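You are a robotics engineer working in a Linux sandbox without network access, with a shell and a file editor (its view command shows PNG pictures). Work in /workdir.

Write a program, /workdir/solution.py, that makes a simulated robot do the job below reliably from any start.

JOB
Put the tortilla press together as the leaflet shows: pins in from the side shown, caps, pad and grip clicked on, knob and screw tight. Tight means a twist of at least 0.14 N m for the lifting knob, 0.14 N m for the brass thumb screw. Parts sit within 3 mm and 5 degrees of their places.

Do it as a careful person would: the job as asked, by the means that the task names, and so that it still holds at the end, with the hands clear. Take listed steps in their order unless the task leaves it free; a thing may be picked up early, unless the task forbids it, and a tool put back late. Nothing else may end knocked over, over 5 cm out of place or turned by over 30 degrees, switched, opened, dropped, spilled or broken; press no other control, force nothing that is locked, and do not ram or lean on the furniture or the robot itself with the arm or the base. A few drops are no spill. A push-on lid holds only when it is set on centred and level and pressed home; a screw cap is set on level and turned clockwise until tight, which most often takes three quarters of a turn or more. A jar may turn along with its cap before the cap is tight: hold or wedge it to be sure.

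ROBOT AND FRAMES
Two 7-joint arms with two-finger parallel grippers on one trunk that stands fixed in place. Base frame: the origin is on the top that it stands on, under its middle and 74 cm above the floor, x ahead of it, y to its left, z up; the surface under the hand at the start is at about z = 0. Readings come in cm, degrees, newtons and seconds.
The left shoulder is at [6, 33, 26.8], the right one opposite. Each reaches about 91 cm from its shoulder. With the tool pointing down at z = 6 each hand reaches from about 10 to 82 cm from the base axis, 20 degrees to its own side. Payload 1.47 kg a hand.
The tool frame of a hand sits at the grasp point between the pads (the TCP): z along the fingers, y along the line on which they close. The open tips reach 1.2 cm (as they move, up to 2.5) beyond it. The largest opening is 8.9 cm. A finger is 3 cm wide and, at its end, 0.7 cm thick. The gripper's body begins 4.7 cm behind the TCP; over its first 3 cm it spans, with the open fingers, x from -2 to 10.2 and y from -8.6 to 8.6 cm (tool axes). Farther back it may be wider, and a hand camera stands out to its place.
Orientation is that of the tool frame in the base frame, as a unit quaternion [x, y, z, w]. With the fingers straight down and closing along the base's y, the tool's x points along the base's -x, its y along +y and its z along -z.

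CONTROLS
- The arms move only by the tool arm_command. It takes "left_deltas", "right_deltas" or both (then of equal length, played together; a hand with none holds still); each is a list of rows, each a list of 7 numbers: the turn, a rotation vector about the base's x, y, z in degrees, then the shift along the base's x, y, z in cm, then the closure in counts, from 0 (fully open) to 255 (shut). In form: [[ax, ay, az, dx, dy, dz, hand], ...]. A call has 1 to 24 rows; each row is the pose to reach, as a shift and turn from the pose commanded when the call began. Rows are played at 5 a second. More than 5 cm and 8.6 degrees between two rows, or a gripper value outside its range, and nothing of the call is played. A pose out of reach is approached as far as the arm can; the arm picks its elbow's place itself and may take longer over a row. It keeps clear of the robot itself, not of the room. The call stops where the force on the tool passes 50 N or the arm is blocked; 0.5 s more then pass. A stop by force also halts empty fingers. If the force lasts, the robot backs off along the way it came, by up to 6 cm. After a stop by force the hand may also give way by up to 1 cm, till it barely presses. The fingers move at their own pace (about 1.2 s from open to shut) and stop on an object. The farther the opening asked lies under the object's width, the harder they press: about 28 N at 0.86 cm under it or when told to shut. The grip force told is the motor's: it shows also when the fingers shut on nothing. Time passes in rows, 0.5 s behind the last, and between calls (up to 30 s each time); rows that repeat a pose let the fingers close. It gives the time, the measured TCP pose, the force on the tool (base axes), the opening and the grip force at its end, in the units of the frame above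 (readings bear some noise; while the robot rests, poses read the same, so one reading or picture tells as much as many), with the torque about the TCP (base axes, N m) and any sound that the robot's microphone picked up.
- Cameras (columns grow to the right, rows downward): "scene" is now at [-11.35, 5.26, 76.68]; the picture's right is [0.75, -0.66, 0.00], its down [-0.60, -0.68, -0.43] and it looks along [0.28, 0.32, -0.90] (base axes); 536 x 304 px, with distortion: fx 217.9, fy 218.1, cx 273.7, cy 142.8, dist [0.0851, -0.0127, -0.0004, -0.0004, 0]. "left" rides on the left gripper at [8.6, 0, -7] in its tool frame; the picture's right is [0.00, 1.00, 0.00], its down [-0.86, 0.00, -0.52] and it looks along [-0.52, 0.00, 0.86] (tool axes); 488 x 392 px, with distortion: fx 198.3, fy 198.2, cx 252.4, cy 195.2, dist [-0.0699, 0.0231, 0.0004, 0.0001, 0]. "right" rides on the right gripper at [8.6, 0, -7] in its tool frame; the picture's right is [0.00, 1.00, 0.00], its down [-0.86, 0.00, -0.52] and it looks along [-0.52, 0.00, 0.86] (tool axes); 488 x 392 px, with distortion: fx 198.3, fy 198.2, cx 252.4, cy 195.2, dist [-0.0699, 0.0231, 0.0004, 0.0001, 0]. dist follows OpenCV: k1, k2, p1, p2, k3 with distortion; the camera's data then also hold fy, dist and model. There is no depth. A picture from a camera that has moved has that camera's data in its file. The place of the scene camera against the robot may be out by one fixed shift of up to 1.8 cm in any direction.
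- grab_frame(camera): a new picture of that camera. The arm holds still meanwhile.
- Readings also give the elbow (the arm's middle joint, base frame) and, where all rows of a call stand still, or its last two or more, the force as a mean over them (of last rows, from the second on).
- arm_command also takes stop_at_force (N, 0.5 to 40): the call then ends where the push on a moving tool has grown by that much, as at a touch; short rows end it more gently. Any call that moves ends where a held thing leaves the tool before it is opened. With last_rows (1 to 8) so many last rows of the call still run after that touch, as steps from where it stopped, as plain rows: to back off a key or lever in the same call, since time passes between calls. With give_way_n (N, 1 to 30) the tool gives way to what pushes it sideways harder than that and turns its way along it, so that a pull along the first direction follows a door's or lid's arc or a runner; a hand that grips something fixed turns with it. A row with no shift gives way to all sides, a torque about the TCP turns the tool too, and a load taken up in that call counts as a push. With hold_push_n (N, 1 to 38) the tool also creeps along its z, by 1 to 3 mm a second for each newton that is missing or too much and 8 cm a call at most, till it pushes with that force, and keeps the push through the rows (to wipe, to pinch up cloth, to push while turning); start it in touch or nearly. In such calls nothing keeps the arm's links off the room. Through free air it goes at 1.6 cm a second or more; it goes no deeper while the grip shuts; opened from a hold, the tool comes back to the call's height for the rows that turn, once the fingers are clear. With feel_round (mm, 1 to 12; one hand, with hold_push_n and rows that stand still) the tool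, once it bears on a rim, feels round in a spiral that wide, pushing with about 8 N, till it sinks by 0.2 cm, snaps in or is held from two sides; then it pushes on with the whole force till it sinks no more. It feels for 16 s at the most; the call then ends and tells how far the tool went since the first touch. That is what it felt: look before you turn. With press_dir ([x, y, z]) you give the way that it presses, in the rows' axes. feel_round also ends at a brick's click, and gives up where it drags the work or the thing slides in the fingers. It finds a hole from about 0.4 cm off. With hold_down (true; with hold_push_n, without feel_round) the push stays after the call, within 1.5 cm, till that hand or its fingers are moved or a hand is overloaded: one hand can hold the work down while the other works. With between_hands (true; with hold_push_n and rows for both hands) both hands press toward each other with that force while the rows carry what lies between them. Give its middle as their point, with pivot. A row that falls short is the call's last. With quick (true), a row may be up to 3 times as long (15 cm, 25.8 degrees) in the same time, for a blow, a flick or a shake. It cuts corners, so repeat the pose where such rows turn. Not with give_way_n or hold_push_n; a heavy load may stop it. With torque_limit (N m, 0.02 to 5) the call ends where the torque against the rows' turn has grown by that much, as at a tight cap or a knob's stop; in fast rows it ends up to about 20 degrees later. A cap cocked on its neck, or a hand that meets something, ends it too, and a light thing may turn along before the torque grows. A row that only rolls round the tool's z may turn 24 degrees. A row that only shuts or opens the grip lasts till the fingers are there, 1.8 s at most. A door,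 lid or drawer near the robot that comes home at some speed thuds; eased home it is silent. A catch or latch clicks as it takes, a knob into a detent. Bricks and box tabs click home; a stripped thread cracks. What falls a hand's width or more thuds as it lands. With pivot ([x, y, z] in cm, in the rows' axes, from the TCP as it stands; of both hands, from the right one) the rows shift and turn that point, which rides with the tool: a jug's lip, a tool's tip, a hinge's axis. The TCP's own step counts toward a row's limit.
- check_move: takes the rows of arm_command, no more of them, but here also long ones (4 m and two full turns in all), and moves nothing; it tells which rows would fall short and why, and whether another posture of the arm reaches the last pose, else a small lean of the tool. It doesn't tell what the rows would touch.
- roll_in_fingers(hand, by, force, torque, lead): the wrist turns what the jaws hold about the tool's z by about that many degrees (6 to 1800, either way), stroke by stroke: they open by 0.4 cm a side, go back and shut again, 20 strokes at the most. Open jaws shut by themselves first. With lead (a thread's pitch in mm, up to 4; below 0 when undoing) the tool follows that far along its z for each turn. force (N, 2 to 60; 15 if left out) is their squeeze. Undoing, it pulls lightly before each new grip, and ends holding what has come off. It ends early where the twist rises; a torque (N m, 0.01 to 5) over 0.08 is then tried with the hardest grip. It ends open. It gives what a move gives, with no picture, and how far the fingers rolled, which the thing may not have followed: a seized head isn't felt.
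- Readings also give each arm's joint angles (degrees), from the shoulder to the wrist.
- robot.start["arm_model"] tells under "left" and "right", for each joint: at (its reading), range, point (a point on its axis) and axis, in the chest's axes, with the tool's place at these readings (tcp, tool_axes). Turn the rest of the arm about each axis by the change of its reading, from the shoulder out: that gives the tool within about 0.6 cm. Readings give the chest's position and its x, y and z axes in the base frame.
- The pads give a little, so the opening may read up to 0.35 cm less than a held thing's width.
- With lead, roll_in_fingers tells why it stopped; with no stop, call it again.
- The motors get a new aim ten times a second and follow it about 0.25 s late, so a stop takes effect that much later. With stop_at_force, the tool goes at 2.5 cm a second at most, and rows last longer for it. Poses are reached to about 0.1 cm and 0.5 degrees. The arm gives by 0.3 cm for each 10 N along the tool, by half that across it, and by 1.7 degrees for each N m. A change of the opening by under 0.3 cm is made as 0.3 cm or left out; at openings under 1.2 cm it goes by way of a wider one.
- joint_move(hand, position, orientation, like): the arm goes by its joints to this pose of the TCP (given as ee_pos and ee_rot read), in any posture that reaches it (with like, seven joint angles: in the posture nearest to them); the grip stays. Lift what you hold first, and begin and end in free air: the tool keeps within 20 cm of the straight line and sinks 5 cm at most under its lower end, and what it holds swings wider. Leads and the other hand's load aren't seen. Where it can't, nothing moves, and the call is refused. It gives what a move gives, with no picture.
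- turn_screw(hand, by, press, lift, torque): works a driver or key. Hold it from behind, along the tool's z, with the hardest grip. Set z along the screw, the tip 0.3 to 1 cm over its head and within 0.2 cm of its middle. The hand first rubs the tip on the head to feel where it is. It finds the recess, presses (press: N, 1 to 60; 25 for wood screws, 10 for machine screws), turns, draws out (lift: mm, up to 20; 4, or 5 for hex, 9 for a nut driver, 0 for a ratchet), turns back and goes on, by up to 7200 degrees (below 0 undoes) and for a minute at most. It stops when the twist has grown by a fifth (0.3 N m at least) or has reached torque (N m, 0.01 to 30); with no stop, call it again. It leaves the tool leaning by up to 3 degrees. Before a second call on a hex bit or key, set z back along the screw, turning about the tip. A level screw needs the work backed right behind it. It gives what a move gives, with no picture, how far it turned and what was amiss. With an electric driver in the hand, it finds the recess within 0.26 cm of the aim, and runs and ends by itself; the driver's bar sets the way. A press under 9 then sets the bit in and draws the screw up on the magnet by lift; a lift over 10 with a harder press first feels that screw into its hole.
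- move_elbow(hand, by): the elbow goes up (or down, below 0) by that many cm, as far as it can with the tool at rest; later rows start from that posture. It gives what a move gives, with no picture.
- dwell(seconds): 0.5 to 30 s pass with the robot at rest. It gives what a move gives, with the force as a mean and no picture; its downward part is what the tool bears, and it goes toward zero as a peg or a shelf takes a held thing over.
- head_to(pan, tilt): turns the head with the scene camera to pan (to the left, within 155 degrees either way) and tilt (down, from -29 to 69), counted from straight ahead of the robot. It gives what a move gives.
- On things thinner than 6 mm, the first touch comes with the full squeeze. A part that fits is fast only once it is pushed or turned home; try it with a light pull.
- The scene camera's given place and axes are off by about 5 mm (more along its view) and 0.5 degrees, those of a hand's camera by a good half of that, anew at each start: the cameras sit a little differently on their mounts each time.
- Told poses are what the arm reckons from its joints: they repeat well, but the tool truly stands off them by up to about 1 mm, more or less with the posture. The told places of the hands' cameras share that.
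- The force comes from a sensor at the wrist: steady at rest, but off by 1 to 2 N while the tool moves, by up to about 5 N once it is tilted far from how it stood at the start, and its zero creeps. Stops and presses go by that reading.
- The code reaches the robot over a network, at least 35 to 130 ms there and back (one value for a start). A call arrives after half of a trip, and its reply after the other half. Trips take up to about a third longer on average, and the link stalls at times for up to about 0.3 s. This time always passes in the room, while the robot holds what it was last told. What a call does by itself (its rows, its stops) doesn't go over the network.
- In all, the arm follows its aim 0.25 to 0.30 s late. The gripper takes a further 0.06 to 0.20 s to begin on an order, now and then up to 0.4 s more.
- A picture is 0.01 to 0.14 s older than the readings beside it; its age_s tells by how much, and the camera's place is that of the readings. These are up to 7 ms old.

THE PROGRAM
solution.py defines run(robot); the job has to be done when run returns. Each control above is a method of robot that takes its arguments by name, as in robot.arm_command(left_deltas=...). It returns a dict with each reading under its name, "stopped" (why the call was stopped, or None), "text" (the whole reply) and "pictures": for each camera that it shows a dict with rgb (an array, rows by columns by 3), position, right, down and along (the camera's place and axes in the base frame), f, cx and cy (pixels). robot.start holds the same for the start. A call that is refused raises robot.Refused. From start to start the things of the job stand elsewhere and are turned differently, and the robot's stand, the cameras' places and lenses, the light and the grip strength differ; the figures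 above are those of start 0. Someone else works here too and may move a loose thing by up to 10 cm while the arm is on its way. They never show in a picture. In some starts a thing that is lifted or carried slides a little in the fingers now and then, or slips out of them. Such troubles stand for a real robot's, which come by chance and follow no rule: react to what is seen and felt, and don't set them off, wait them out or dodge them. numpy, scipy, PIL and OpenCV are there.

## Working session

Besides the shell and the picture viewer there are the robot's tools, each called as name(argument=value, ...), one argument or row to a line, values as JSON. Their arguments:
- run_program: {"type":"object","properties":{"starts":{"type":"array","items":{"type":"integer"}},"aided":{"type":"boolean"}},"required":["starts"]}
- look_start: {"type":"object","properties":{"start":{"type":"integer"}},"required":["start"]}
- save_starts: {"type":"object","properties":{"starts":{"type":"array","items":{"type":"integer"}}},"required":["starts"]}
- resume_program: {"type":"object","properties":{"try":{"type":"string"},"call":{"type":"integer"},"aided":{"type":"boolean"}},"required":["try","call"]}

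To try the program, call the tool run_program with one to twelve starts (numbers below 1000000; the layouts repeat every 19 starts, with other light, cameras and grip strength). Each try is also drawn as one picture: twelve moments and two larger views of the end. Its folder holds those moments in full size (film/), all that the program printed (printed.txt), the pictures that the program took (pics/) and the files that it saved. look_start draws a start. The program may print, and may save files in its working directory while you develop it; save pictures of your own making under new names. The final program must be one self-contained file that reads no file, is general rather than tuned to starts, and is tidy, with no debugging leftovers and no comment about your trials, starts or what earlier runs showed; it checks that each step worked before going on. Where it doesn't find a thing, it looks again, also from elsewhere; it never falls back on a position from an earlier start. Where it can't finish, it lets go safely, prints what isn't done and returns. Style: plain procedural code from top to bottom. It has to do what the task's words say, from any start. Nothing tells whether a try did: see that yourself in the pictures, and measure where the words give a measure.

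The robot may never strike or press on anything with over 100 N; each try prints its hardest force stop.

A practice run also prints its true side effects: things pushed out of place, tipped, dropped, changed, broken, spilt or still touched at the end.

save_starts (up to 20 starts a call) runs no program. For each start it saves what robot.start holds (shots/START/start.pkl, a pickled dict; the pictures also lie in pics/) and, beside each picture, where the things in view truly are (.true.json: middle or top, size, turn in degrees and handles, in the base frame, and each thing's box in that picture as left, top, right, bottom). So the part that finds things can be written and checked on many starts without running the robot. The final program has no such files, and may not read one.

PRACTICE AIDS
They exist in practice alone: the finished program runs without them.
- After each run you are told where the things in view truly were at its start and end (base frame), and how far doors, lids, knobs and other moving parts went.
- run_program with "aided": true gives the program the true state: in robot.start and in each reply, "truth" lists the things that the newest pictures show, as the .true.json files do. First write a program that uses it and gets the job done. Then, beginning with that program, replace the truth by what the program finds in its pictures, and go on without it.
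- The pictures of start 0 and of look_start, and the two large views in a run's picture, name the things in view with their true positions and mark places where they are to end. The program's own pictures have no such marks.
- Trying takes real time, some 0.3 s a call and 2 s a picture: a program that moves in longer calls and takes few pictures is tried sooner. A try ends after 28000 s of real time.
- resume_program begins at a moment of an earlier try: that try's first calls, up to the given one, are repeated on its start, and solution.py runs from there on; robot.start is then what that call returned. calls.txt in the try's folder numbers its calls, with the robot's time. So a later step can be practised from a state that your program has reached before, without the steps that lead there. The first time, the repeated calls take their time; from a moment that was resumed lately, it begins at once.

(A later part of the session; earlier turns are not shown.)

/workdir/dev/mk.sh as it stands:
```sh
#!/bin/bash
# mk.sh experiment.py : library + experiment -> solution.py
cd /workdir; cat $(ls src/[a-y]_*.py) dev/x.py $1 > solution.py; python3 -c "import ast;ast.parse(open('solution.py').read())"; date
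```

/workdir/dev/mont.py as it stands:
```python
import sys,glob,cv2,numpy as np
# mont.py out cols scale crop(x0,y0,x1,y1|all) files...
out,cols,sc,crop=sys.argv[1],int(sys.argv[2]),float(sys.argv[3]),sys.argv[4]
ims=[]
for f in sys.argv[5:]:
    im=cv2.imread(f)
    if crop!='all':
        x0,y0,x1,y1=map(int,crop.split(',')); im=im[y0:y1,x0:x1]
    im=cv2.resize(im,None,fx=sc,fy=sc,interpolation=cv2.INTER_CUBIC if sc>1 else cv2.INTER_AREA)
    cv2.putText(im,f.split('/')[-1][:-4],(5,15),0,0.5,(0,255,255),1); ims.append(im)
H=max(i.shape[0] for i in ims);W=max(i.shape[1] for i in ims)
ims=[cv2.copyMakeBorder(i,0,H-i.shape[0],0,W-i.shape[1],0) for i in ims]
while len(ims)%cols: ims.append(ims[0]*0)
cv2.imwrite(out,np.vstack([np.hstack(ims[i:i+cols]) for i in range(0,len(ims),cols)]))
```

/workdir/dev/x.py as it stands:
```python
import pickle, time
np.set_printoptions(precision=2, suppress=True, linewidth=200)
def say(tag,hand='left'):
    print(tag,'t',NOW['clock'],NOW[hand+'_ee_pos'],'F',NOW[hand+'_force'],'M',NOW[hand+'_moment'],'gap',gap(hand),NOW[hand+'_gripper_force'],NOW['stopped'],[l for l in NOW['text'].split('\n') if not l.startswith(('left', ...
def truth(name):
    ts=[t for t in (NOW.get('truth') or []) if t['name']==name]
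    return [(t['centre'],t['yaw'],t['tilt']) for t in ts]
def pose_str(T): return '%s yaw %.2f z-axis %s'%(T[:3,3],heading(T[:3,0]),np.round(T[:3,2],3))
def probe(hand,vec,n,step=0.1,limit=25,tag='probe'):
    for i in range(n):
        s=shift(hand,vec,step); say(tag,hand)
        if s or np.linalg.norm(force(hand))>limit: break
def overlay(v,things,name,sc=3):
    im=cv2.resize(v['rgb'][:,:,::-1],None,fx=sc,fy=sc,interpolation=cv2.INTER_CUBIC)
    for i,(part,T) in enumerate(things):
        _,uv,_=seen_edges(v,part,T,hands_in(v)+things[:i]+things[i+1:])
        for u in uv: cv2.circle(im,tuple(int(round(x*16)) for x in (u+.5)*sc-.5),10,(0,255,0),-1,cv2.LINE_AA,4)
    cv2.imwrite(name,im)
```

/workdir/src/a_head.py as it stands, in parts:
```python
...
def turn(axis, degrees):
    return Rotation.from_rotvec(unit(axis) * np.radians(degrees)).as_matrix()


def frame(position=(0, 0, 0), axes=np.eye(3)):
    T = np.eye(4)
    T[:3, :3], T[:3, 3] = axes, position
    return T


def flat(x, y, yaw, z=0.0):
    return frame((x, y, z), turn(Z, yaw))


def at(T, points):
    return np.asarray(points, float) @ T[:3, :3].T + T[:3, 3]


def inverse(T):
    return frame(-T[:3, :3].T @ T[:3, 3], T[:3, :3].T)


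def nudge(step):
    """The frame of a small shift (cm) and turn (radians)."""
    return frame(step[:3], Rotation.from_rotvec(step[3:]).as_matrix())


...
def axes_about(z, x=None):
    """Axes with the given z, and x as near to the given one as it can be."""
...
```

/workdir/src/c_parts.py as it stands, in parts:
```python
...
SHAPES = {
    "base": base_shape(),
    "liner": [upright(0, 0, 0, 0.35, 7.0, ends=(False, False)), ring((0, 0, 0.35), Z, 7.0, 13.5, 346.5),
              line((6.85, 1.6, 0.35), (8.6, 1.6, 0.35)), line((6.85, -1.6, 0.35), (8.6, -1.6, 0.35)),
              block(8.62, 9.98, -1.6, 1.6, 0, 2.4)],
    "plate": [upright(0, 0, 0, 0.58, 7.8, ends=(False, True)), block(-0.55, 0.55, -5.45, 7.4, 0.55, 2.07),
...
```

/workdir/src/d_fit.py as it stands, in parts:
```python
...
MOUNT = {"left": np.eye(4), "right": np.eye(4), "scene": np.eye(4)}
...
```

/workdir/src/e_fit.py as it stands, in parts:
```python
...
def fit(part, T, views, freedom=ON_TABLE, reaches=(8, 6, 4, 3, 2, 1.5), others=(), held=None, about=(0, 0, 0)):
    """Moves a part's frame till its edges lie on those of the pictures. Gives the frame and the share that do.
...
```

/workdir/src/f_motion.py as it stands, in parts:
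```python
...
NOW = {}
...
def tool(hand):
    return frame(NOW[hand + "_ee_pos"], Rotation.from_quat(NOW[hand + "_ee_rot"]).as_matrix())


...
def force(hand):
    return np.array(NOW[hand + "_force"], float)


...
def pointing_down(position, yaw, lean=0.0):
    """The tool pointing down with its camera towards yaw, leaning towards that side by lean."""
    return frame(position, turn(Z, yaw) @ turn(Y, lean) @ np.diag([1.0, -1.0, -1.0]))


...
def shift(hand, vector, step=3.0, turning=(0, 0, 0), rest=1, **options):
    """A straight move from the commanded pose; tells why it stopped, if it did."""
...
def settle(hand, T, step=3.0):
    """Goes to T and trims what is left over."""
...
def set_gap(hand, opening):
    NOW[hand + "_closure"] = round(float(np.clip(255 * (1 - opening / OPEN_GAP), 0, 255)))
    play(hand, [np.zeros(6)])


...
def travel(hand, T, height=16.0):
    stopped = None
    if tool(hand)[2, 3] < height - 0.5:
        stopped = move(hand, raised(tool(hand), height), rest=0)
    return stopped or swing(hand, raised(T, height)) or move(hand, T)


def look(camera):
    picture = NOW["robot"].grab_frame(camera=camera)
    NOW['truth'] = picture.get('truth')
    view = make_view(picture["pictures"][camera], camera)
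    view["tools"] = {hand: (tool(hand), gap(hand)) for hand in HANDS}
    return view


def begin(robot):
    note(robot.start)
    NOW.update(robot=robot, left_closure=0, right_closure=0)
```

resume_program(
  try="010_start1",
  call=101,
  aided=true,
)

```text
start 1: the program ran to its end; ended at 183 s after 43 calls; force stops 0; side effects: press cap1 is still touched; picture: runs/011_start1/film.png
truly, at the start (base frame, cm): press base middle [30.2, 26.7, 2.4], turned -85.0 degrees; press liner middle [40.3, 49.4, 1.2], turned -92.0 degrees; top plate middle [19.4, 47.5, 1.6], turned 9.0 degrees; press lever middle [28.8, 10.9, 3.3], turned -93.0 degrees; hinge pin middle [18.1, 2.2, 2.1], turned 177.0 degrees; hinge pin middle [23.1, 1.9, 2.1], turned 177.0 degrees; pin cap middle [17.7, -4.9, 1.6], turned 177.0 degrees; pin cap middle [22.7, -5.2, 1.6], turned 177.0 degrees; lever pad middle [47.5, 19.0, 0.7], turned -90.0 degrees; lifting knob middle [48.2, -0.8, 1.5], turned 64.0 degrees; brass thumb screw middle [28.3, -4.5, 2.1], turned 139.0 degrees; lever grip middle [35.3, 3.8, 1.9], turned -93.0 degrees; press leaflet middle [62.8, 25.3, 13.3], turned -91.0 degrees; rubber pad middle [23.8, 50.5, 0.1], turned -85.0 degrees; sausage slice middle [42.0, -12.7, 1.5], turned -82.0 degrees; parts board middle [29.6, 3.3, 2.6], turned -93.0 degrees
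truly, at the end (base frame, cm): press base middle [30.2, 26.7, 2.4], turned -85.0 degrees; press liner middle [30.3, 25.4, 3.4], turned -85.0 degrees; top plate middle [31.7, 26.8, 4.0], turned -85.0 degrees; press lever middle [28.8, 10.9, 3.3], turned -93.0 degrees; hinge pin middle [18.1, 2.2, 2.1], turned 177.0 degrees; hinge pin middle [39.8, 28.1, 3.6], turned -171.0 degrees; pin cap middle [17.8, -4.9, 1.6], turned 177.0 degrees; pin cap middle [40.2, 23.8, 3.6], turned -174.0 degrees; lever pad middle [47.5, 19.0, 0.7], turned -90.0 degrees; lifting knob middle [48.2, -0.8, 1.5], turned 64.0 degrees; brass thumb screw middle [28.4, -4.5, 2.1], turned 140.0 degrees; lever grip middle [35.4, 3.9, 1.9], turned -93.0 degrees; steel pick middle [22.3, -33.0, 5.8], turned -90.0 degrees; press leaflet middle [62.8, 25.3, 13.3], turned -91.0 degrees; parts board middle [29.7, 3.3, 2.6], turned -93.0 degrees; steel pick middle [22.3, -37.0, 5.8], turned -90.0 degrees
-175.0, 90)] [([17.8, -4.9, 1.6], 177.0, 90), ([40.3, 22.2, 3.7], -174.0, 90)]
[4.36 9.58 3.65] [ 0.09 -0.11  0.1 ] [0.03, -0.01, 0.0] None []
   pin [4.69 9.61 3.6 ] [([18.1, 2.2, 2.1], 177.0, 90), ([39.8, 27.7, 3.5], -175.0, 90)] [([17.8, -4.9, 1.6], 177.0, 90), ([40.3, 22.3, 3.7], -174.0, 90)]
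[4.2  9.61 3.64] [-0.03 -0.3   0.1 ] [0.0, -0.04, -0.01] None []
   pin [4.55 9.63 3.6 ] [([18.1, 2.2, 2.1], 177.0, 90), ([39.8, 27.7, 3.5], -175.0, 90)] [([17.8, -4.9, 1.6], 177.0, 90), ([40.4, 22.5, 3.7], -174.0, 90)]
[3.99 9.54 3.61] [-0.13 -0.29 -0.1 ] [-0.01, -0.05, 0.01] None []
   pin [4.28 9.65 3.6 ] [([18.1, 2.2, 2.1], 177.0, 90), ([39.8, 27.8, 3.6], -173.0, 90)] [([17.8, -4.9, 1.6], 177.0, 90), ([40.3, 22.7, 3.6], -174.0, 90)]
[3.86 9.57 3.59] [-0.11 -1.19 -0.5 ] [-0.01, -0.02, 0.03] None []
   pin [4.28 9.65 3.6 ] [([18.1, 2.2, 2.1], 177.0, 90), ([39.8, 27.8, 3.6], -173.0, 89)] [([17.8, -4.9, 1.6], 177.0, 90), ([40.3, 22.8, 3.6], -174.0, 90)]
[3.68 9.59 3.58] [ 0.09 -1.21 -0.1 ] [-0.02, -0.02, 0.01] None []
   pin [4.29 9.66 3.6 ] [([18.1, 2.2, 2.1], 177.0, 90), ([39.8, 27.8, 3.6], -173.0, 90)] [([17.8, -4.9, 1.6], 177.0, 90), ([40.3, 23.0, 3.6], -174.0, 90)]
[3.54 9.58 3.61] [-0.1 -1.1 -0.3] [-0.02, -0.02, 0.02] None []
   pin [4.2  9.66 3.6 ] [([18.1, 2.2, 2.1], 177.0, 90), ([39.8, 27.8, 3.6], -172.0, 89)] [([17.8, -4.9, 1.6], 177.0, 90), ([40.3, 23.1, 3.6], -174.0, 90)]
[3.47 9.55 3.59] [-0.03 -0.3  -0.2 ] [0.0, -0.05, -0.01] None []
   pin [4.25 9.66 3.6 ] [([18.1, 2.2, 2.1], 177.0, 90), ([39.8, 27.8, 3.6], -173.0, 90)] [([17.8, -4.9, 1.6], 177.0, 90), ([40.2, 23.2, 3.6], -174.0, 90)]
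[3.32 9.6  3.58] [-0.16 -0.59 -0.2 ] [0.0, -0.07, 0.0] None []
   pin [4.24 9.66 3.6 ] [([18.1, 2.2, 2.1], 177.0, 90), ([39.8, 27.8, 3.6], -173.0, 90)] [([17.8, -4.9, 1.6], 177.0, 90), ([40.3, 23.3, 3.6], -174.0, 90)]
[3.1  9.57 3.69] [-0.23 -0.28 -0.2 ] [-0.04, -0.03, -0.01] None []
   pin [4.19 9.66 3.6 ] [([18.1, 2.2, 2.1], 177.0, 90), ([39.8, 27.9, 3.6], -170.0, 89)] [([17.8, -4.9, 1.6], 177.0, 90), ([40.2, 23.6, 3.7], -174.0, 90)]
[2.98 9.61 3.66] [ 0.05 -0.51 -0.2 ] [-0.02, -0.03, 0.0] None []
   pin [4.05 9.65 3.59] [([18.1, 2.2, 2.1], 177.0, 90), ([39.8, 28.0, 3.6], -171.0, 89)] [([17.8, -4.9, 1.6], 177.0, 90), ([40.2, 23.7, 3.7], -174.0, 90)]
[2.86 9.59 3.63] [ 1.8  -1.17 -0.5 ] [-0.06, -0.02, 0.01] None []
   pin [3.92 9.66 3.59] [([18.1, 2.2, 2.1], 177.0, 90), ([39.8, 28.1, 3.6], -171.0, 89)] [([17.8, -4.9, 1.6], 177.0, 90), ([40.2, 23.8, 3.6], -174.0, 90)]
```

```bash
cd /workdir; head -12 runs/011_start1/printed.txt | cut -c1-300; tail -45 runs/011_start1/calls.txt | tr '\n' ';'
python3 dev/mont.py v/m0.png 3 3 170,130,340,300 $(ls runs/011_start1/pics/*left.png | head -6)
```

```text
[([17.7, -4.9, 1.6], 177.0, 90), ([22.7, -5.2, 1.6], 177.0, 90)]
[ 7.9  -6.28  1.6 ] yaw 2.90 z-axis [ 1. -0. -0.] 0.9436619718309859
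cap grip t 155.9 [22.81, -6.95, 3.54] F [-1.5, 0.2, 0.3] M [-0.03, -0.03, 0.02] gap 1.57 27.5 None []
lifted t 157.6 [22.88, -6.95, 4.56] F [-0.2, -0.1, -0.3] M [0.0, -0.03, 0.0] gap 1.57 27.5 None []
lifted t 158.8 [22.81, -6.97, 9.56] F [0.1, 0.0, -0.1] M [-0.01, 0.02, -0.01] gap 1.57 27.6 None []
[([17.8, -4.9, 1.6], 177.0, 90), ([22.8, -5.2, 7.6], 177.0, 90)]
[2.75 0.   1.93] yaw 178.62 z-axis [-1. -0.  0.] [2.65 0.06 1.98] yaw -179.48 z-axis [-1.   -0.01  0.02] 0.8787878787878788
[30.35 26.76  0.01] yaw -84.59 z-axis [-0. -0.  1.] 0.7307692307692307
[4.52 9.55 3.66] [-0.23 -0.28 -0.1 ] [-0.03, -0.03, 0.0] None []
   pin [4.43 9.6  3.6 ] [([18.1, 2.2, 2.1], 177.0, 90), ([39.8, 27.7, 3.5], -175.0, 90)] [([17.8, -4.9, 1.6], 177.0, 90), ([40.3, 22.2, 3.7], -174.0, 90)]
[4.36 9.58 3.65] [ 0.09 -0.11  0.1 ] [0.03, -0.01, 0.0] None []
   pin [4.69 9.61 3.6 ] [([18.1, 2.2, 2.1], 177.0, 90), ([39.8, 27.7, 3.5], -175.0, 90)] [([17.8, -4.9, 1.6], 177.0, 90), ([40.3, 22.3, 3.7], -174.0, 90)]
100 143.5 s arm_command;101 144.8 s arm_command;102 145.8 s arm_command;103 146.6 s arm_command;104 152.0 s joint_move;105 153.2 s arm_command;106 153.3 s grab_frame;107 154.4 s arm_command;108 154.5 s grab_frame;109 155.9 s arm_command;110 156.0 s grab_frame;111 157.6 s arm_command;112 158.8 s arm_command;113 158.9 s grab_frame;114 159.7 s arm_command;115 162.2 s joint_move;116 164.5 s arm_command;117 164.5 s grab_frame;118 165.8 s arm_command;119 166.8 s arm_command;120 166.8 s grab_frame;121 168.1 s arm_command;122 168.1 s grab_frame;123 169.4 s arm_command;124 169.4 s grab_frame;125 170.7 s arm_command;126 170.8 s grab_frame;127 172.0 s arm_command;128 172.1 s grab_frame;129 173.3 s arm_command;130 173.4 s grab_frame;131 174.7 s arm_command;132 174.7 s grab_frame;133 176.0 s arm_command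;134 176.0 s grab_frame;135 177.3 s arm_command;136 177.4 s grab_frame;137 178.6 s arm_command;138 178.7 s grab_frame;139 179.9 s arm_command;140 180.0 s grab_frame;141 181.3 s arm_command;142 181.3 s grab_frame;143 182.6 s arm_command;144 182.7 s grab_frame;
```

View /workdir/v/m0.png

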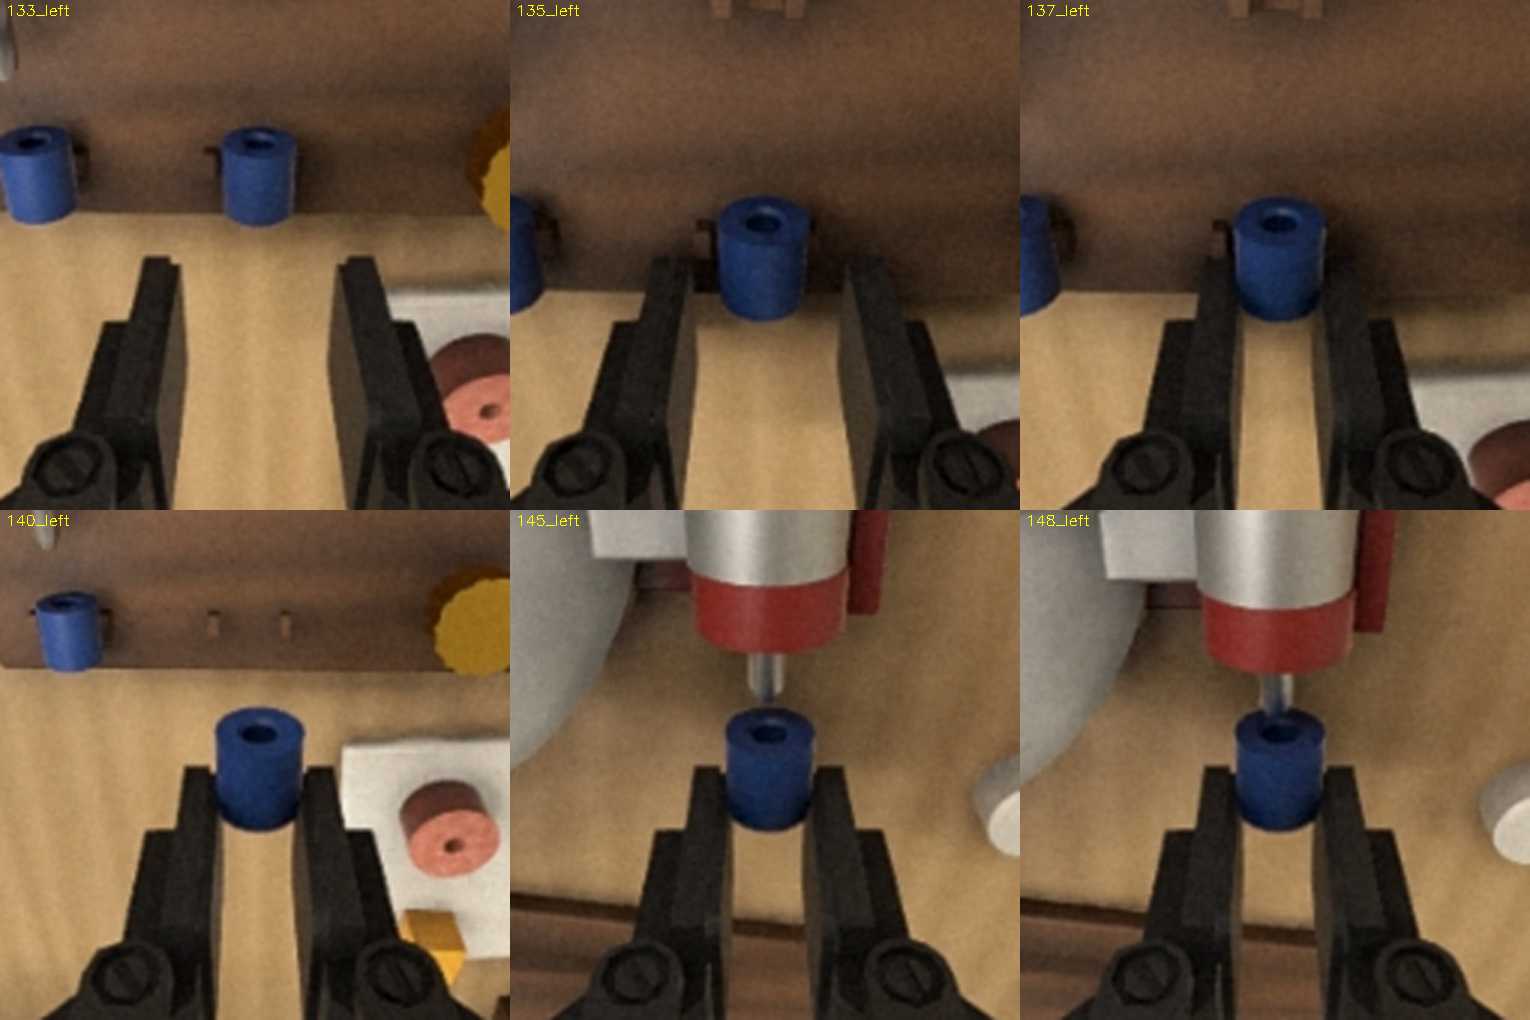

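```bash
cd /workdir; cat > dev/e5.py <<'EOF'
def run(robot):
    begin(robot); NOW['left_closure']=255
    MOUNT['left']=nudge(np.array([-0.15,0.0,0.15,*np.radians([-.17,-.05,-.14])]))
    B=flat(30.35,26.72,-84.6); P=B@flat(0,0,0,2.5)
    set_gap('left',3.5); say('open'); shift('left',(0,0,6)); set_gap('left',8.9); look('left'); print(truth('hinge pin'),truth('pin cap'))
    # camera toward +y (outside); tool y = press x * s
    tilt=6.0
    def pinch(z):
        R=turn(Y,tilt)@pointing_down((0,0,0),90)[:3,:3]
        tipB=np.array([5.25,9.6,z]); return B@frame(tipB-R[:,2]*1.2-turn(Y,tilt)@X*4.44,R)
    T=pinch(5.5); print(at(inverse(B)@T,[(0,4.44,1.2),(0,-4.44,1.2)]))
    travel('left',T,12); v=look('left')
    pin=B@frame((4.3,9.6,3.6),axes_about(-X,Z)); cap=B@frame((3.3,9.6,3.6),axes_about(X,Z))
    B,q=fit(SHAPES['base'],B,[v],np.array([.3,.3,.03,.003,.003,.005]),others=[(SHAPES['plate'],P),(SHAPES['pin'],pin)],about=(0,9.6,3.6)); print(pose_str(B),q)
    overlay(v,[(SHAPES['base'],B),(SHAPES['plate'],P),(SHAPES['cap'],cap),(SHAPES['pin'],pin)],'o1.png')
    settle('left',pinch(4.2))
    s=shift('left',(0,0,-1.5),.1,stop_at_force=8); say('down'); print(at(inverse(B)@tool('left'),[(0,4.44,1.2),(0,-4.44,1.2)]))
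    look('left')
    for g in (8.55,8.2,7.85,7.5,7.0):
        set_gap('left',g); say('close'); print(B[:3,:3].T@force('left')); look('left'); print(truth('hinge pin'),truth('pin cap'))
    set_gap('left',8.9); say('open'); shift('left',(0,0,3)); look('left'); print(truth('hinge pin'),truth('pin cap'),truth('press base'))
EOF
dev/mk.sh dev/e5.py
```

```text
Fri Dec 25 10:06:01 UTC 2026
```

resume_program(
  try="011_start1",
  call=137,
  aided=true,
)

```text
start 1: the program ran to its end; ended at 211 s after 25 calls; force stops 0; side effects: none; picture: runs/012_start1/film.png
truly, at the start (base frame, cm): press base middle [30.2, 26.7, 2.4], turned -85.0 degrees; press liner middle [40.3, 49.4, 1.2], turned -92.0 degrees; top plate middle [19.4, 47.5, 1.6], turned 9.0 degrees; press lever middle [28.8, 10.9, 3.3], turned -93.0 degrees; hinge pin middle [18.1, 2.2, 2.1], turned 177.0 degrees; hinge pin middle [23.1, 1.9, 2.1], turned 177.0 degrees; pin cap middle [17.7, -4.9, 1.6], turned 177.0 degrees; pin cap middle [22.7, -5.2, 1.6], turned 177.0 degrees; lever pad middle [47.5, 19.0, 0.7], turned -90.0 degrees; lifting knob middle [48.2, -0.8, 1.5], turned 64.0 degrees; brass thumb screw middle [28.3, -4.5, 2.1], turned 139.0 degrees; lever grip middle [35.3, 3.8, 1.9], turned -93.0 degrees; press leaflet middle [62.8, 25.3, 13.3], turned -91.0 degrees; rubber pad middle [23.8, 50.5, 0.1], turned -85.0 degrees; sausage slice middle [42.0, -12.7, 1.5], turned -82.0 degrees; parts board middle [29.6, 3.3, 2.6], turned -93.0 degrees
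truly, at the end (base frame, cm): press base middle [30.3, 26.7, 2.4], turned -85.0 degrees; press liner middle [30.3, 25.4, 3.4], turned -85.0 degrees; top plate middle [31.7, 26.8, 4.0], turned -85.0 degrees; press lever middle [28.8, 10.9, 3.3], turned -93.0 degrees; hinge pin middle [18.1, 2.2, 2.1], turned 177.0 degrees; hinge pin middle [39.8, 28.2, 3.5], turned -174.0 degrees; pin cap middle [17.8, -4.9, 1.6], turned 177.0 degrees; pin cap middle [40.2, 23.8, 3.5], turned -175.0 degrees; lever pad middle [47.5, 19.0, 0.7], turned -90.0 degrees; lifting knob middle [48.2, -0.8, 1.5], turned 64.0 degrees; brass thumb screw middle [28.4, -4.5, 2.1], turned 140.0 degrees; lever grip middle [35.4, 3.9, 1.9], turned -93.0 degrees; steel pick middle [22.3, -33.0, 5.8], turned -90.0 degrees; press leaflet middle [62.8, 25.3, 13.3], turned -91.0 degrees; steel pick middle [22.3, -37.0, 5.8], turned -90.0 degrees; steel pick middle [22.3, -41.0, 5.8], turned -90.0 degrees
open t 179.8 [40.47, 21.64, 5.54] F [-0.6, -0.2, -0.1] M [0.03, -0.09, 0.0] gap 3.49 0.0 None []
[([18.1, 2.2, 2.1], 177.0, 90), ([39.8, 27.8, 3.5], -175.0, 90)] [([17.8, -4.9, 1.6], 177.0, 90), ([40.2, 23.4, 3.5], -174.0, 90)]
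[[ 5.25  9.6   5.5 ]
 [-3.58  9.6   6.43]]
[30.27 26.7   0.02] yaw -84.59 z-axis [-0. -0.  1.] 0.7450331125827815
down t 193.4 [40.02, 26.66, 5.02] F [-0.3, 0.3, 1.3] M [0.03, -0.01, 0.01] gap 8.9 1.0 stopped in row 15 (left hand): the force on the tool changed by as much as was asked; the commanded pose now lies on the row's line, as far along as the tool got ["stopped in row 15 (left hand): the force on the tool changed by as much as was asked; the commanded pose now lies on the row's line, as far along as the tool got"]
[[ 5.23  9.72  3.3 ]
 [-3.59  9.69  4.31]]
close t 194.8 [40.02, 26.68, 5.1] F [-0.7, 1.1, 4.0] M [0.2, -0.01, 0.01] gap 8.64 2.4 None []
[-1.16 -0.59  4.  ]
[([18.1, 2.2, 2.1], 177.0, 90), ([39.8, 27.7, 3.6], -169.0, 88)] [([17.8, -4.9, 1.6], 177.0, 90), ([40.2, 23.4, 3.7], -169.0, 88)]
close t 196.1 [40.06, 26.6, 5.23] F [-1.1, -0.8, 5.0] M [0.18, 0.02, 0.0] gap 8.35 5.5 None []
[ 0.69 -1.17  5.  ]
[([18.1, 2.2, 2.1], 177.0, 90), ([39.8, 27.8, 3.6], -169.0, 88)] [([17.8, -4.9, 1.6], 177.0, 90), ([40.2, 23.5, 3.7], -171.0, 89)]
close t 197.2 [40.07, 26.53, 5.36] F [-0.6, -2.0, 6.4] M [0.26, 0.01, 0.02] gap 8.13 7.5 None []
[ 1.93 -0.78  6.4 ]
[([18.1, 2.2, 2.1], 177.0, 90), ([39.8, 27.8, 3.6], -169.0, 88)] [([17.8, -4.9, 1.6], 177.0, 90), ([40.2, 23.5, 3.8], -169.0, 88)]
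close t 202.9 [40.09, 26.49, 5.4] F [-2.3, -3.2, 8.9] M [0.37, 0.04, 0.03] gap 7.87 10.9 None []
[ 2.97 -2.59  8.9 ]
[([18.1, 2.2, 2.1], 177.0, 90), ([39.8, 27.9, 3.6], -169.0, 88)] [([17.8, -4.9, 1.6], 177.0, 90), ([40.2, 23.6, 3.8], -169.0, 89)]
close t 208.6 [40.13, 26.63, 5.48] F [-3.2, 0.2, 11.6] M [0.45, 0.04, 0.0] gap 7.65 16.6 None []
[-0.51 -3.16 11.6 ]
[([18.1, 2.2, 2.1], 177.0, 90), ([39.8, 28.2, 3.6], -168.0, 88)] [([17.8, -4.9, 1.6], 177.0, 90), ([40.2, 23.8, 3.7], -175.0, 90)]
open t 210.1 [40.13, 26.63, 5.48] F [-0.4, 0.1, -0.1] M [-0.02, -0.06, -0.02] gap 8.9 0.1 None []
[([18.1, 2.2, 2.1], 177.0, 90), ([39.8, 28.2, 3.5], -174.0, 90)] [([17.8, -4.9, 1.6], 177.0, 90), ([40.2, 23.8, 3.5], -175.0, 90)] [([30.3, 26.7, 2.4], -85.0, 0)]
```

```bash
cd /workdir; python3 dev/mont.py v/m0.png 2 2.2 60,110,440,300 $(ls runs/012_start1/pics/*left.png | tail -8); tail -27 runs/012_start1/calls.txt | tr '\n' ';'
```

```text
136 177.4 s grab_frame;137 178.6 s arm_command;138 179.8 s arm_command;139 181.1 s arm_command;140 182.7 s arm_command;141 182.7 s grab_frame;142 185.3 s joint_move;143 186.5 s arm_command;144 186.6 s grab_frame;145 187.8 s arm_command;146 188.9 s arm_command;147 189.9 s arm_command;148 193.4 s arm_command;149 193.4 s grab_frame;150 194.8 s arm_command;151 194.9 s grab_frame;152 196.1 s arm_command;153 196.2 s grab_frame;154 197.2 s arm_command;155 197.2 s grab_frame;156 202.9 s arm_command;157 202.9 s grab_frame;158 208.6 s arm_command;159 208.6 s grab_frame;160 210.1 s arm_command;161 211.1 s arm_command;162 211.1 s grab_frame;
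```

View /workdir/v/m0.png

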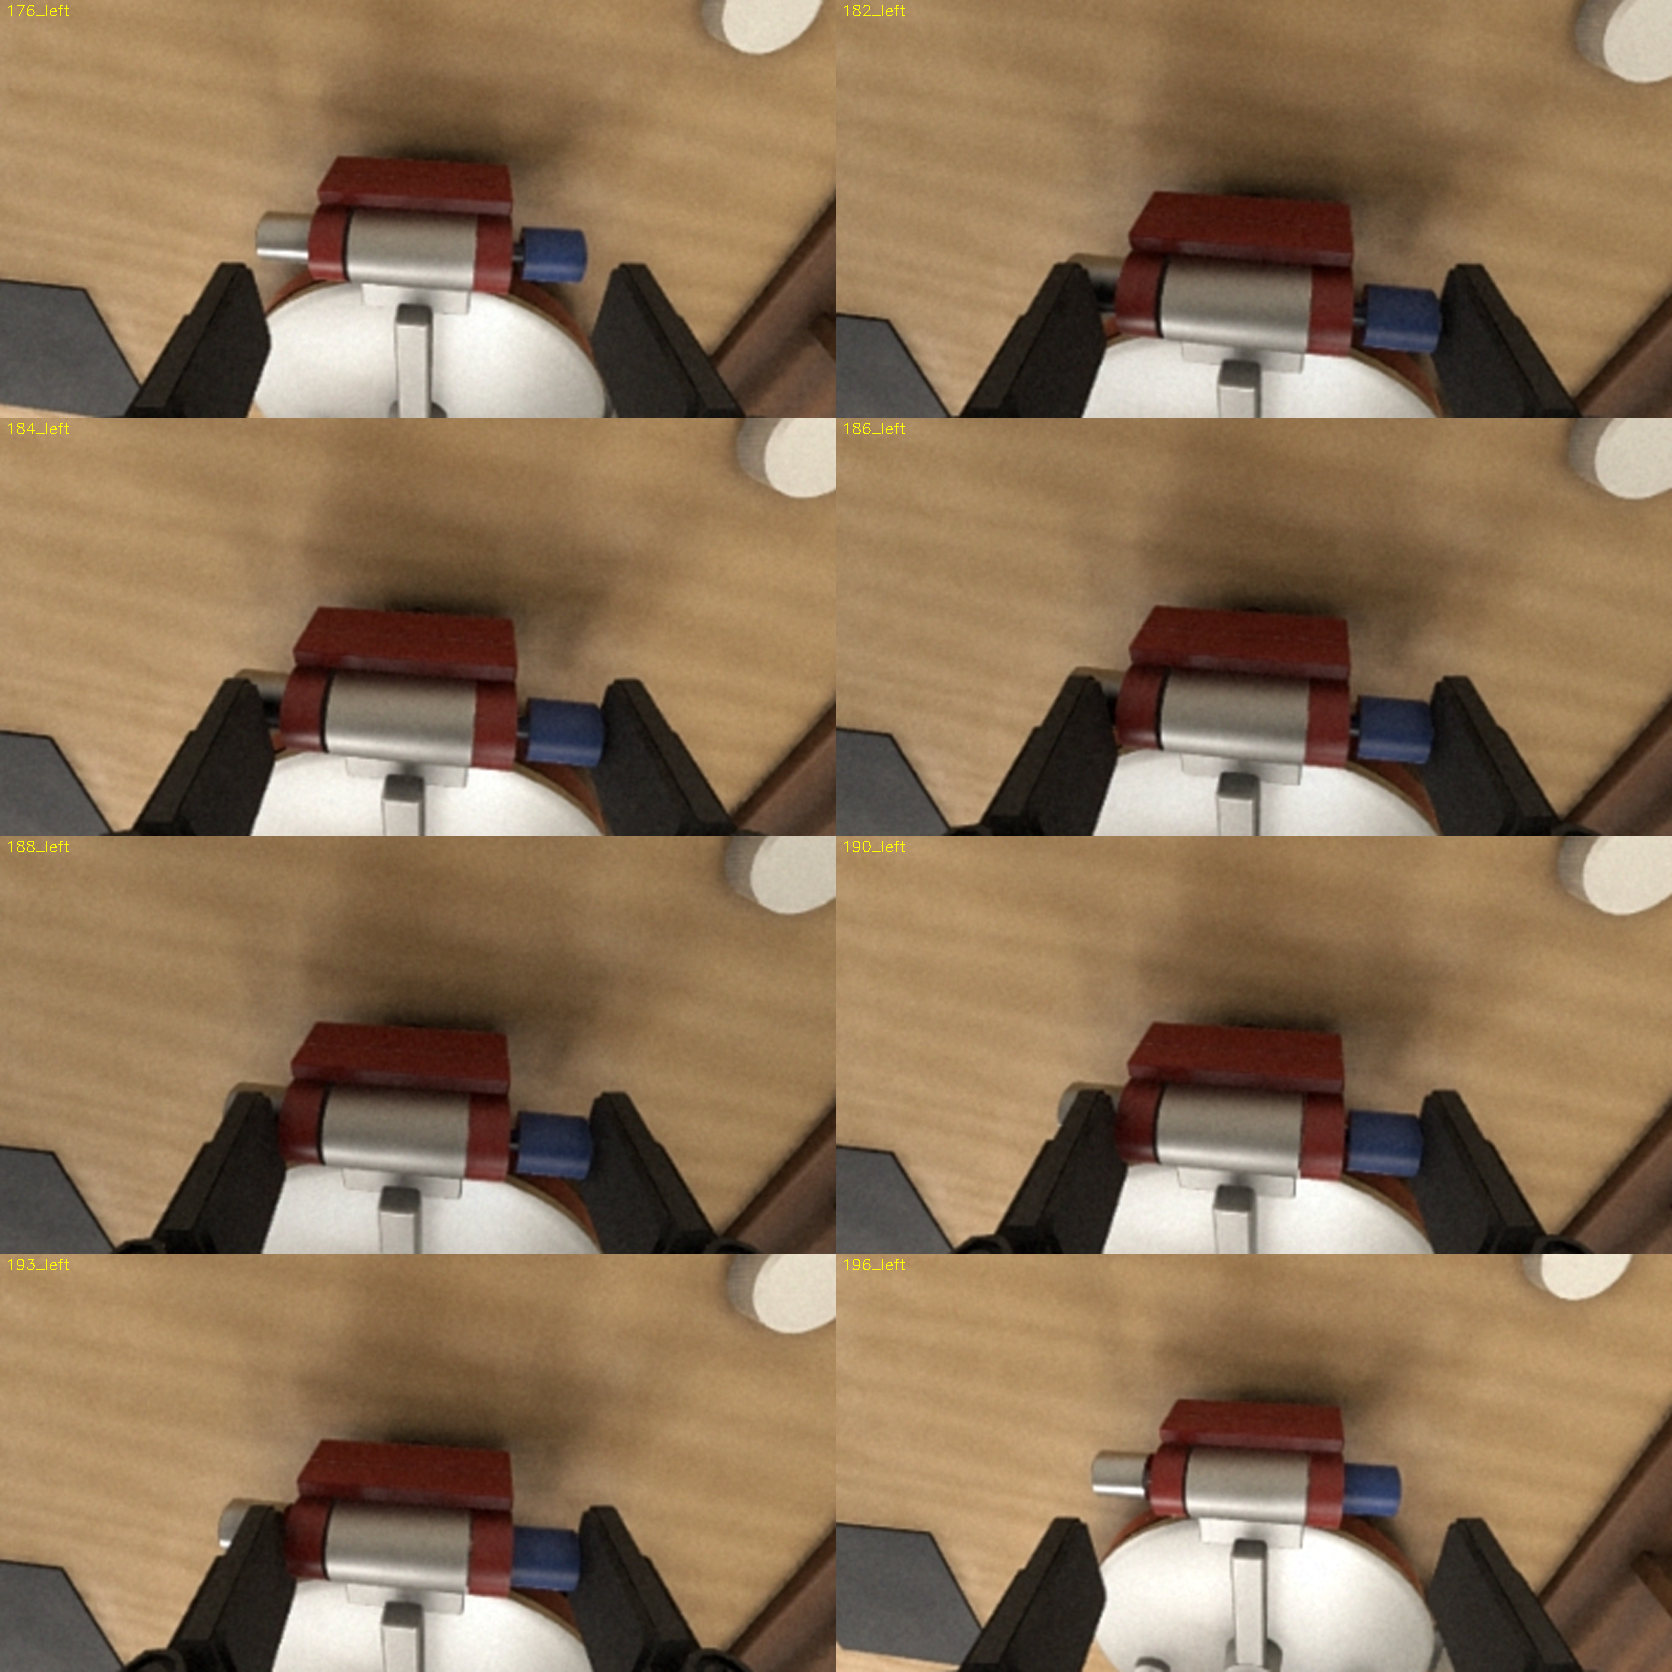

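```bash
cd /workdir; cat > dev/e6.py <<'EOF'
def extra(): return [l for l in NOW['text'].split('\n') if not l.startswith(('left','right','chest','head','clock'))]
def run(robot):
    begin(robot)
    MOUNT['left']=nudge(np.array([-0.15,0.0,0.15,*np.radians([-.17,-.05,-.14])]))
    B=flat(30.3,26.7,-84.6); P=B@flat(0,0,0,2.5)
    def pusher(x,yaw):
        R=pointing_down((0,0,0),yaw,20)[:3,:3]
        return B@frame(np.array([x,9.6,3.5])-R@[-1.5,0,2.5],R)
    shift('left',(0,0,6)); set_gap('left',0); set_gap('right',0)
    travel('left',pusher(-5.5,180),16); shift('left',B[:3,0]*1.2,.1,stop_at_force=4); say('left touch'); print(at(inverse(B)@tool('left'),(-1.5,0,2.5)))
    travel('right',pusher(5.8,0),16); say('right','right'); look('right'); look('left')
    for i in range(20):
        shift('right',B[:3,0]*-.12,.1); print(at(inverse(B)@tool('right'),(-1.5,0,2.5)),B[:3,:3].T@force('right'),at(inverse(B)@tool('left'),(-1.5,0,2.5)),B[:3,:3].T@force('left'),extra())
        if np.linalg.norm(force('right'))>30: break
    shift('right',B[:3,0]*2); shift('left',B[:3,0]*-2); shift('right',(0,0,6)); look('right'); print(truth('hinge pin'),truth('pin cap'),truth('press base'))
    print(NOW.keys())
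EOF
dev/mk.sh dev/e6.py
```

```text
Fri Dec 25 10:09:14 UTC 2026
```

resume_program(
  try="012_start1",
  call=139,
  aided=true,
)

```text
start 1: the program ran to its end; ended at 225 s after 34 calls; force stops 0; side effects: none; picture: runs/013_start1/film.png
truly, at the start (base frame, cm): press base middle [30.2, 26.7, 2.4], turned -85.0 degrees; press liner middle [40.3, 49.4, 1.2], turned -92.0 degrees; top plate middle [19.4, 47.5, 1.6], turned 9.0 degrees; press lever middle [28.8, 10.9, 3.3], turned -93.0 degrees; hinge pin middle [18.1, 2.2, 2.1], turned 177.0 degrees; hinge pin middle [23.1, 1.9, 2.1], turned 177.0 degrees; pin cap middle [17.7, -4.9, 1.6], turned 177.0 degrees; pin cap middle [22.7, -5.2, 1.6], turned 177.0 degrees; lever pad middle [47.5, 19.0, 0.7], turned -90.0 degrees; lifting knob middle [48.2, -0.8, 1.5], turned 64.0 degrees; brass thumb screw middle [28.3, -4.5, 2.1], turned 139.0 degrees; lever grip middle [35.3, 3.8, 1.9], turned -93.0 degrees; press leaflet middle [62.8, 25.3, 13.3], turned -91.0 degrees; rubber pad middle [23.8, 50.5, 0.1], turned -85.0 degrees; sausage slice middle [42.0, -12.7, 1.5], turned -82.0 degrees; parts board middle [29.6, 3.3, 2.6], turned -93.0 degrees
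truly, at the end (base frame, cm): press base middle [30.3, 26.7, 2.4], turned -85.0 degrees; press liner middle [30.4, 25.4, 3.4], turned -85.0 degrees; top plate middle [31.7, 26.8, 4.0], turned -84.0 degrees; press lever middle [28.8, 10.9, 3.3], turned -93.0 degrees; hinge pin middle [18.1, 2.2, 2.1], turned 177.0 degrees; pin cap middle [17.8, -4.9, 1.6], turned 177.0 degrees; pin cap middle [40.2, 23.4, 3.5], turned -175.0 degrees; lever pad middle [47.5, 19.0, 0.7], turned -90.0 degrees; lifting knob middle [48.2, -0.8, 1.5], turned 64.0 degrees; brass thumb screw middle [28.4, -4.5, 2.1], turned 140.0 degrees; lever grip middle [35.4, 3.9, 1.9], turned -93.0 degrees; rubber pad middle [23.8, 50.5, 0.1], turned -85.0 degrees; press leaflet middle [62.8, 25.3, 13.3], turned -91.0 degrees; parts board middle [29.7, 3.3, 2.6], turned -93.0 degrees; sausage slice middle [42.0, -12.7, 1.5], turned -82.0 degrees; sausage slice middle [35.5, -12.7, 1.5], turned -90.0 degrees
the row's line, as far along as the tool got"]
[-4.67  9.7   3.5 ]
right t 197.5 [40.59, 19.45, 5.31] F [-0.2, 0.0, -0.1] M [0.0, -0.02, -0.01] gap 0.0 21.2 None []
[5.8  9.63 3.54] [ 0.08 -0.21 -0.1 ] [-4.67  9.69  3.51] [-1.   -0.01  0.  ] []
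[5.7  9.6  3.53] [-0.03 -0.3   0.3 ] [-4.67  9.69  3.51] [-1.1  0.   0.1] []
[5.55 9.62 3.52] [ 0.18 -0.22  0.1 ] [-4.67  9.69  3.51] [-1.   -0.01 -0.1 ] []
[5.45 9.58 3.52] [ 0.16 -0.42  0.2 ] [-4.67  9.69  3.51] [-1.11 -0.1  -0.2 ] []
[5.32 9.62 3.51] [ 0.29 -0.13 -0.2 ] [-4.67  9.69  3.51] [-1.   -0.01  0.  ] []
[5.23 9.57 3.49] [ 0.29 -0.13 -0.1 ] [-4.67  9.69  3.51] [-1.12 -0.2   0.  ] []
[5.09 9.59 3.48] [-0.23 -0.28  0.  ] [-4.67  9.69  3.51] [-1.01 -0.11 -0.1 ] []
[5.01 9.64 3.47] [ 2.7  -0.15  0.3 ] [-4.72  9.68  3.5 ] [-3.04 -0.32 -0.1 ] []
[4.98 9.63 3.47] [ 3.3  -0.11  0.5 ] [-4.73  9.68  3.5 ] [-3.63 -0.16 -0.2 ] []
[4.89 9.67 3.44] [ 4.88 -0.46  1.2 ] [-4.83  9.67  3.54] [-5.27 -0.51 -0.1 ] []
[4.87 9.69 3.46] [ 5.26 -0.7   0.4 ] [-4.85  9.66  3.53] [-5.97 -0.44  0.  ] []
[4.81 9.69 3.45] [ 6.73 -1.04  1.6 ] [-4.88  9.66  3.53] [-6.88 -0.55  0.2 ] []
[4.74 9.67 3.47] [ 7.14 -0.98  0.9 ] [-4.93  9.68  3.54] [-7.89 -0.56  0.  ] []
[4.67 9.73 3.47] [ 9.07 -1.76  1.6 ] [-4.97  9.69  3.55] [-9.23 -0.94  0.3 ] []
[4.65 9.74 3.45] [11.85 -3.23  3.8 ] [-4.98  9.69  3.57] [-9.44 -1.02  0.5 ] []
[4.64 9.73 3.46] [12.88 -2.93  3.1 ] [-4.99  9.7   3.57] [-9.53 -0.91  0.3 ] []
[4.63 9.73 3.45] [16.61 -4.89  5.8 ] [-4.99  9.69  3.58] [-9.47 -1.32  0.9 ] []
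[4.63 9.73 3.45] [17.65 -4.58  4.9 ] [-5.    9.69  3.57] [-9.76 -1.19  0.8 ] []
[4.62 9.76 3.44] [21.29 -6.43  7.6 ] [-5.    9.68  3.59] [-9.89 -1.58  1.3 ] []
[4.57 9.77 3.44] [20.98 -5.5   6.3 ] [-5.06  9.7   3.58] [-10.97  -1.27   0.9 ] []
[([18.1, 2.2, 2.1], 177.0, 90)] [([17.8, -4.9, 1.6], 177.0, 90), ([40.2, 23.4, 3.5], -175.0, 90)] [([30.3, 26.7, 2.4], -85.0, 0)]
dict_keys(['stopped', 'text', 'clock', 'left_ee_pos', 'left_ee_rot', 'left_force', 'left_moment', 'left_finger_gap', 'left_gripper_force', 'left_joint angles', 'left_elbow', 'right_ee_pos', 'right_ee_rot', 'right_force', 'right_moment', 'right_finger_gap', 'right_gripper_force', 'right_joint angles', 'right_elbow', "left joints allow a turn about the tool's z of", 'chest position', 'chest axes', 'head pan, tilt', 'truth', 'arm_model', 'robot', 'left_closure', 'right_closure', 'left_mean force', 'right_mean force', "right joints allow a turn about the tool's z of", 'stopped in row 12 (left hand)'])
```

```bash
cd /workdir; tail -12 runs/013_start1/calls.txt | tr '\n' ';'; cat > dev/e7.py <<'EOF'
def extra(): return [l for l in NOW['text'].split('\n') if not l.startswith(('left','right','chest','head','clock'))]
def run(robot):
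    begin(robot); NOW['left_closure']=NOW['right_closure']=255
    B=flat(30.3,26.7,-84.6); P=B@flat(0,0,0,2.5)
    for i in range(16):
        h='left' if abs(B[:3,0]@force('left'))<abs(B[:3,0]@force('right')) else 'right'
        shift(h,B[:3,0]*(.15 if h=='left' else -.15),.1); print(at(inverse(B)@tool('right'),(-1.5,0,2.5)),B[:3,:3].T@force('right'),at(inverse(B)@tool('left'),(-1.5,0,2.5)),B[:3,:3].T@force('left'),extra())
        if np.linalg.norm(force('left'))>30: break
    shift('right',B[:3,0]*2); shift('left',B[:3,0]*-2); shift('right',(0,0,6)); shift('left',(0,0,6));look('right'); print(truth('hinge pin'),truth('pin cap'),truth('press base'))
EOF
dev/mk.sh dev/e7.py
```

```text
162 213.5 s arm_command;163 214.7 s arm_command;164 215.9 s arm_command;165 217.1 s arm_command;166 218.3 s arm_command;167 219.6 s arm_command;168 220.8 s arm_command;169 222.0 s arm_command;170 223.0 s arm_command;171 224.0 s arm_command;172 225.2 s arm_command;173 225.3 s grab_frame;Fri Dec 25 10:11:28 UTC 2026
```

resume_program(
  try="013_start1",
  call=163,
  aided=true,
)

```text
start 1: the program ran to its end; ended at 238 s after 20 calls; force stops 0; side effects: none; picture: runs/014_start1/film.png
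truly, at the start (base frame, cm): press base middle [30.2, 26.7, 2.4], turned -85.0 degrees; press liner middle [40.3, 49.4, 1.2], turned -92.0 degrees; top plate middle [19.4, 47.5, 1.6], turned 9.0 degrees; press lever middle [28.8, 10.9, 3.3], turned -93.0 degrees; hinge pin middle [18.1, 2.2, 2.1], turned 177.0 degrees; hinge pin middle [23.1, 1.9, 2.1], turned 177.0 degrees; pin cap middle [17.7, -4.9, 1.6], turned 177.0 degrees; pin cap middle [22.7, -5.2, 1.6], turned 177.0 degrees; lever pad middle [47.5, 19.0, 0.7], turned -90.0 degrees; lifting knob middle [48.2, -0.8, 1.5], turned 64.0 degrees; brass thumb screw middle [28.3, -4.5, 2.1], turned 139.0 degrees; lever grip middle [35.3, 3.8, 1.9], turned -93.0 degrees; press leaflet middle [62.8, 25.3, 13.3], turned -91.0 degrees; rubber pad middle [23.8, 50.5, 0.1], turned -85.0 degrees; sausage slice middle [42.0, -12.7, 1.5], turned -82.0 degrees; parts board middle [29.6, 3.3, 2.6], turned -93.0 degrees
truly, at the end (base frame, cm): press base middle [30.3, 26.5, 2.4], turned -87.0 degrees; press liner middle [30.4, 25.2, 3.4], turned -87.0 degrees; top plate middle [31.8, 26.5, 4.0], turned -87.0 degrees; press lever middle [28.8, 10.9, 3.3], turned -93.0 degrees; hinge pin middle [18.1, 2.2, 2.1], turned 177.0 degrees; hinge pin middle [39.9, 27.5, 3.5], turned -177.0 degrees; pin cap middle [17.8, -4.9, 1.6], turned 177.0 degrees; pin cap middle [40.1, 23.3, 3.5], turned -177.0 degrees; lever pad middle [47.5, 19.0, 0.7], turned -90.0 degrees; lifting knob middle [48.2, -0.8, 1.5], turned 64.0 degrees; brass thumb screw middle [28.4, -4.5, 2.1], turned 140.0 degrees; lever grip middle [35.4, 3.9, 1.9], turned -93.0 degrees; press leaflet middle [62.8, 25.3, 13.3], turned -91.0 degrees; parts board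 middle [29.7, 3.3, 2.6], turned -93.0 degrees; rubber pad middle [23.8, 50.5, 0.1], turned -85.0 degrees; sausage slice middle [42.0, -12.7, 1.5], turned -82.0 degrees
[4.67 9.73 3.45] [11.85 -3.23  3.8 ] [-5.01  9.66  3.57] [-9.44 -1.02  0.5 ] []
[4.67 9.72 3.44] [11.7  -2.71  2.7 ] [-4.99  9.72  3.59] [-12.94  -0.89   0.6 ] []
[4.67 9.73 3.45] [12.8  -2.72  3.  ] [-4.97  9.7   3.58] [-12.54  -0.92   0.5 ] []
[4.68 9.73 3.44] [13.1  -2.74  2.8 ] [-4.97  9.75  3.56] [-14.61  -1.53   0.8 ] []
[4.67 9.77 3.41] [17.59 -4.07  4.8 ] [-4.86  9.73  3.58] [-12.47  -1.23   1.  ] ['heard: snap']
[4.68 9.78 3.37] [17.11 -3.93  4.4 ] [-4.87  9.75  3.65] [-15.39  -1.26   1.  ] []
[4.68 9.78 3.37] [17.31 -3.85  4.3 ] [-4.86  9.76  3.65] [-17.63  -1.65   1.  ] []
[4.68 9.78 3.35] [20.56 -5.66  5.9 ] [-4.86  9.75  3.65] [-17.46  -1.97   1.2 ] []
[4.68 9.79 3.34] [20.19 -5.32  5.5 ] [-4.85  9.73  3.68] [-20.37  -1.89   1.3 ] []
[4.68 9.78 3.35] [22.94 -5.99  7.  ] [-4.85  9.77  3.63] [-22.75  -2.67   2.1 ] []
[4.68 9.79 3.34] [23.55 -5.84  7.1 ] [-4.84  9.76  3.67] [-25.69  -2.9    1.6 ] []
[4.68 9.8  3.34] [26.43 -7.32  8.2 ] [-4.84  9.75  3.68] [-25.49  -2.91   1.6 ] []
[4.68 9.8  3.34] [27.   -7.67  8.7 ] [-4.84  9.77  3.67] [-28.89  -2.79   2.6 ] []
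[4.68 9.81 3.32] [29.58 -9.02  9.9 ] [-4.83  9.76  3.68] [-28.92  -3.09   2.7 ] []
[4.68 9.82 3.32] [29.6  -8.82 10.  ] [-4.83  9.76  3.68] [-31.3   -3.87   2.6 ] []
[([18.1, 2.2, 2.1], 177.0, 90), ([39.9, 27.5, 3.5], -177.0, 90)] [([17.8, -4.9, 1.6], 177.0, 90), ([40.1, 23.3, 3.5], -177.0, 90)] [([30.3, 26.5, 2.4], -87.0, 0)]
```

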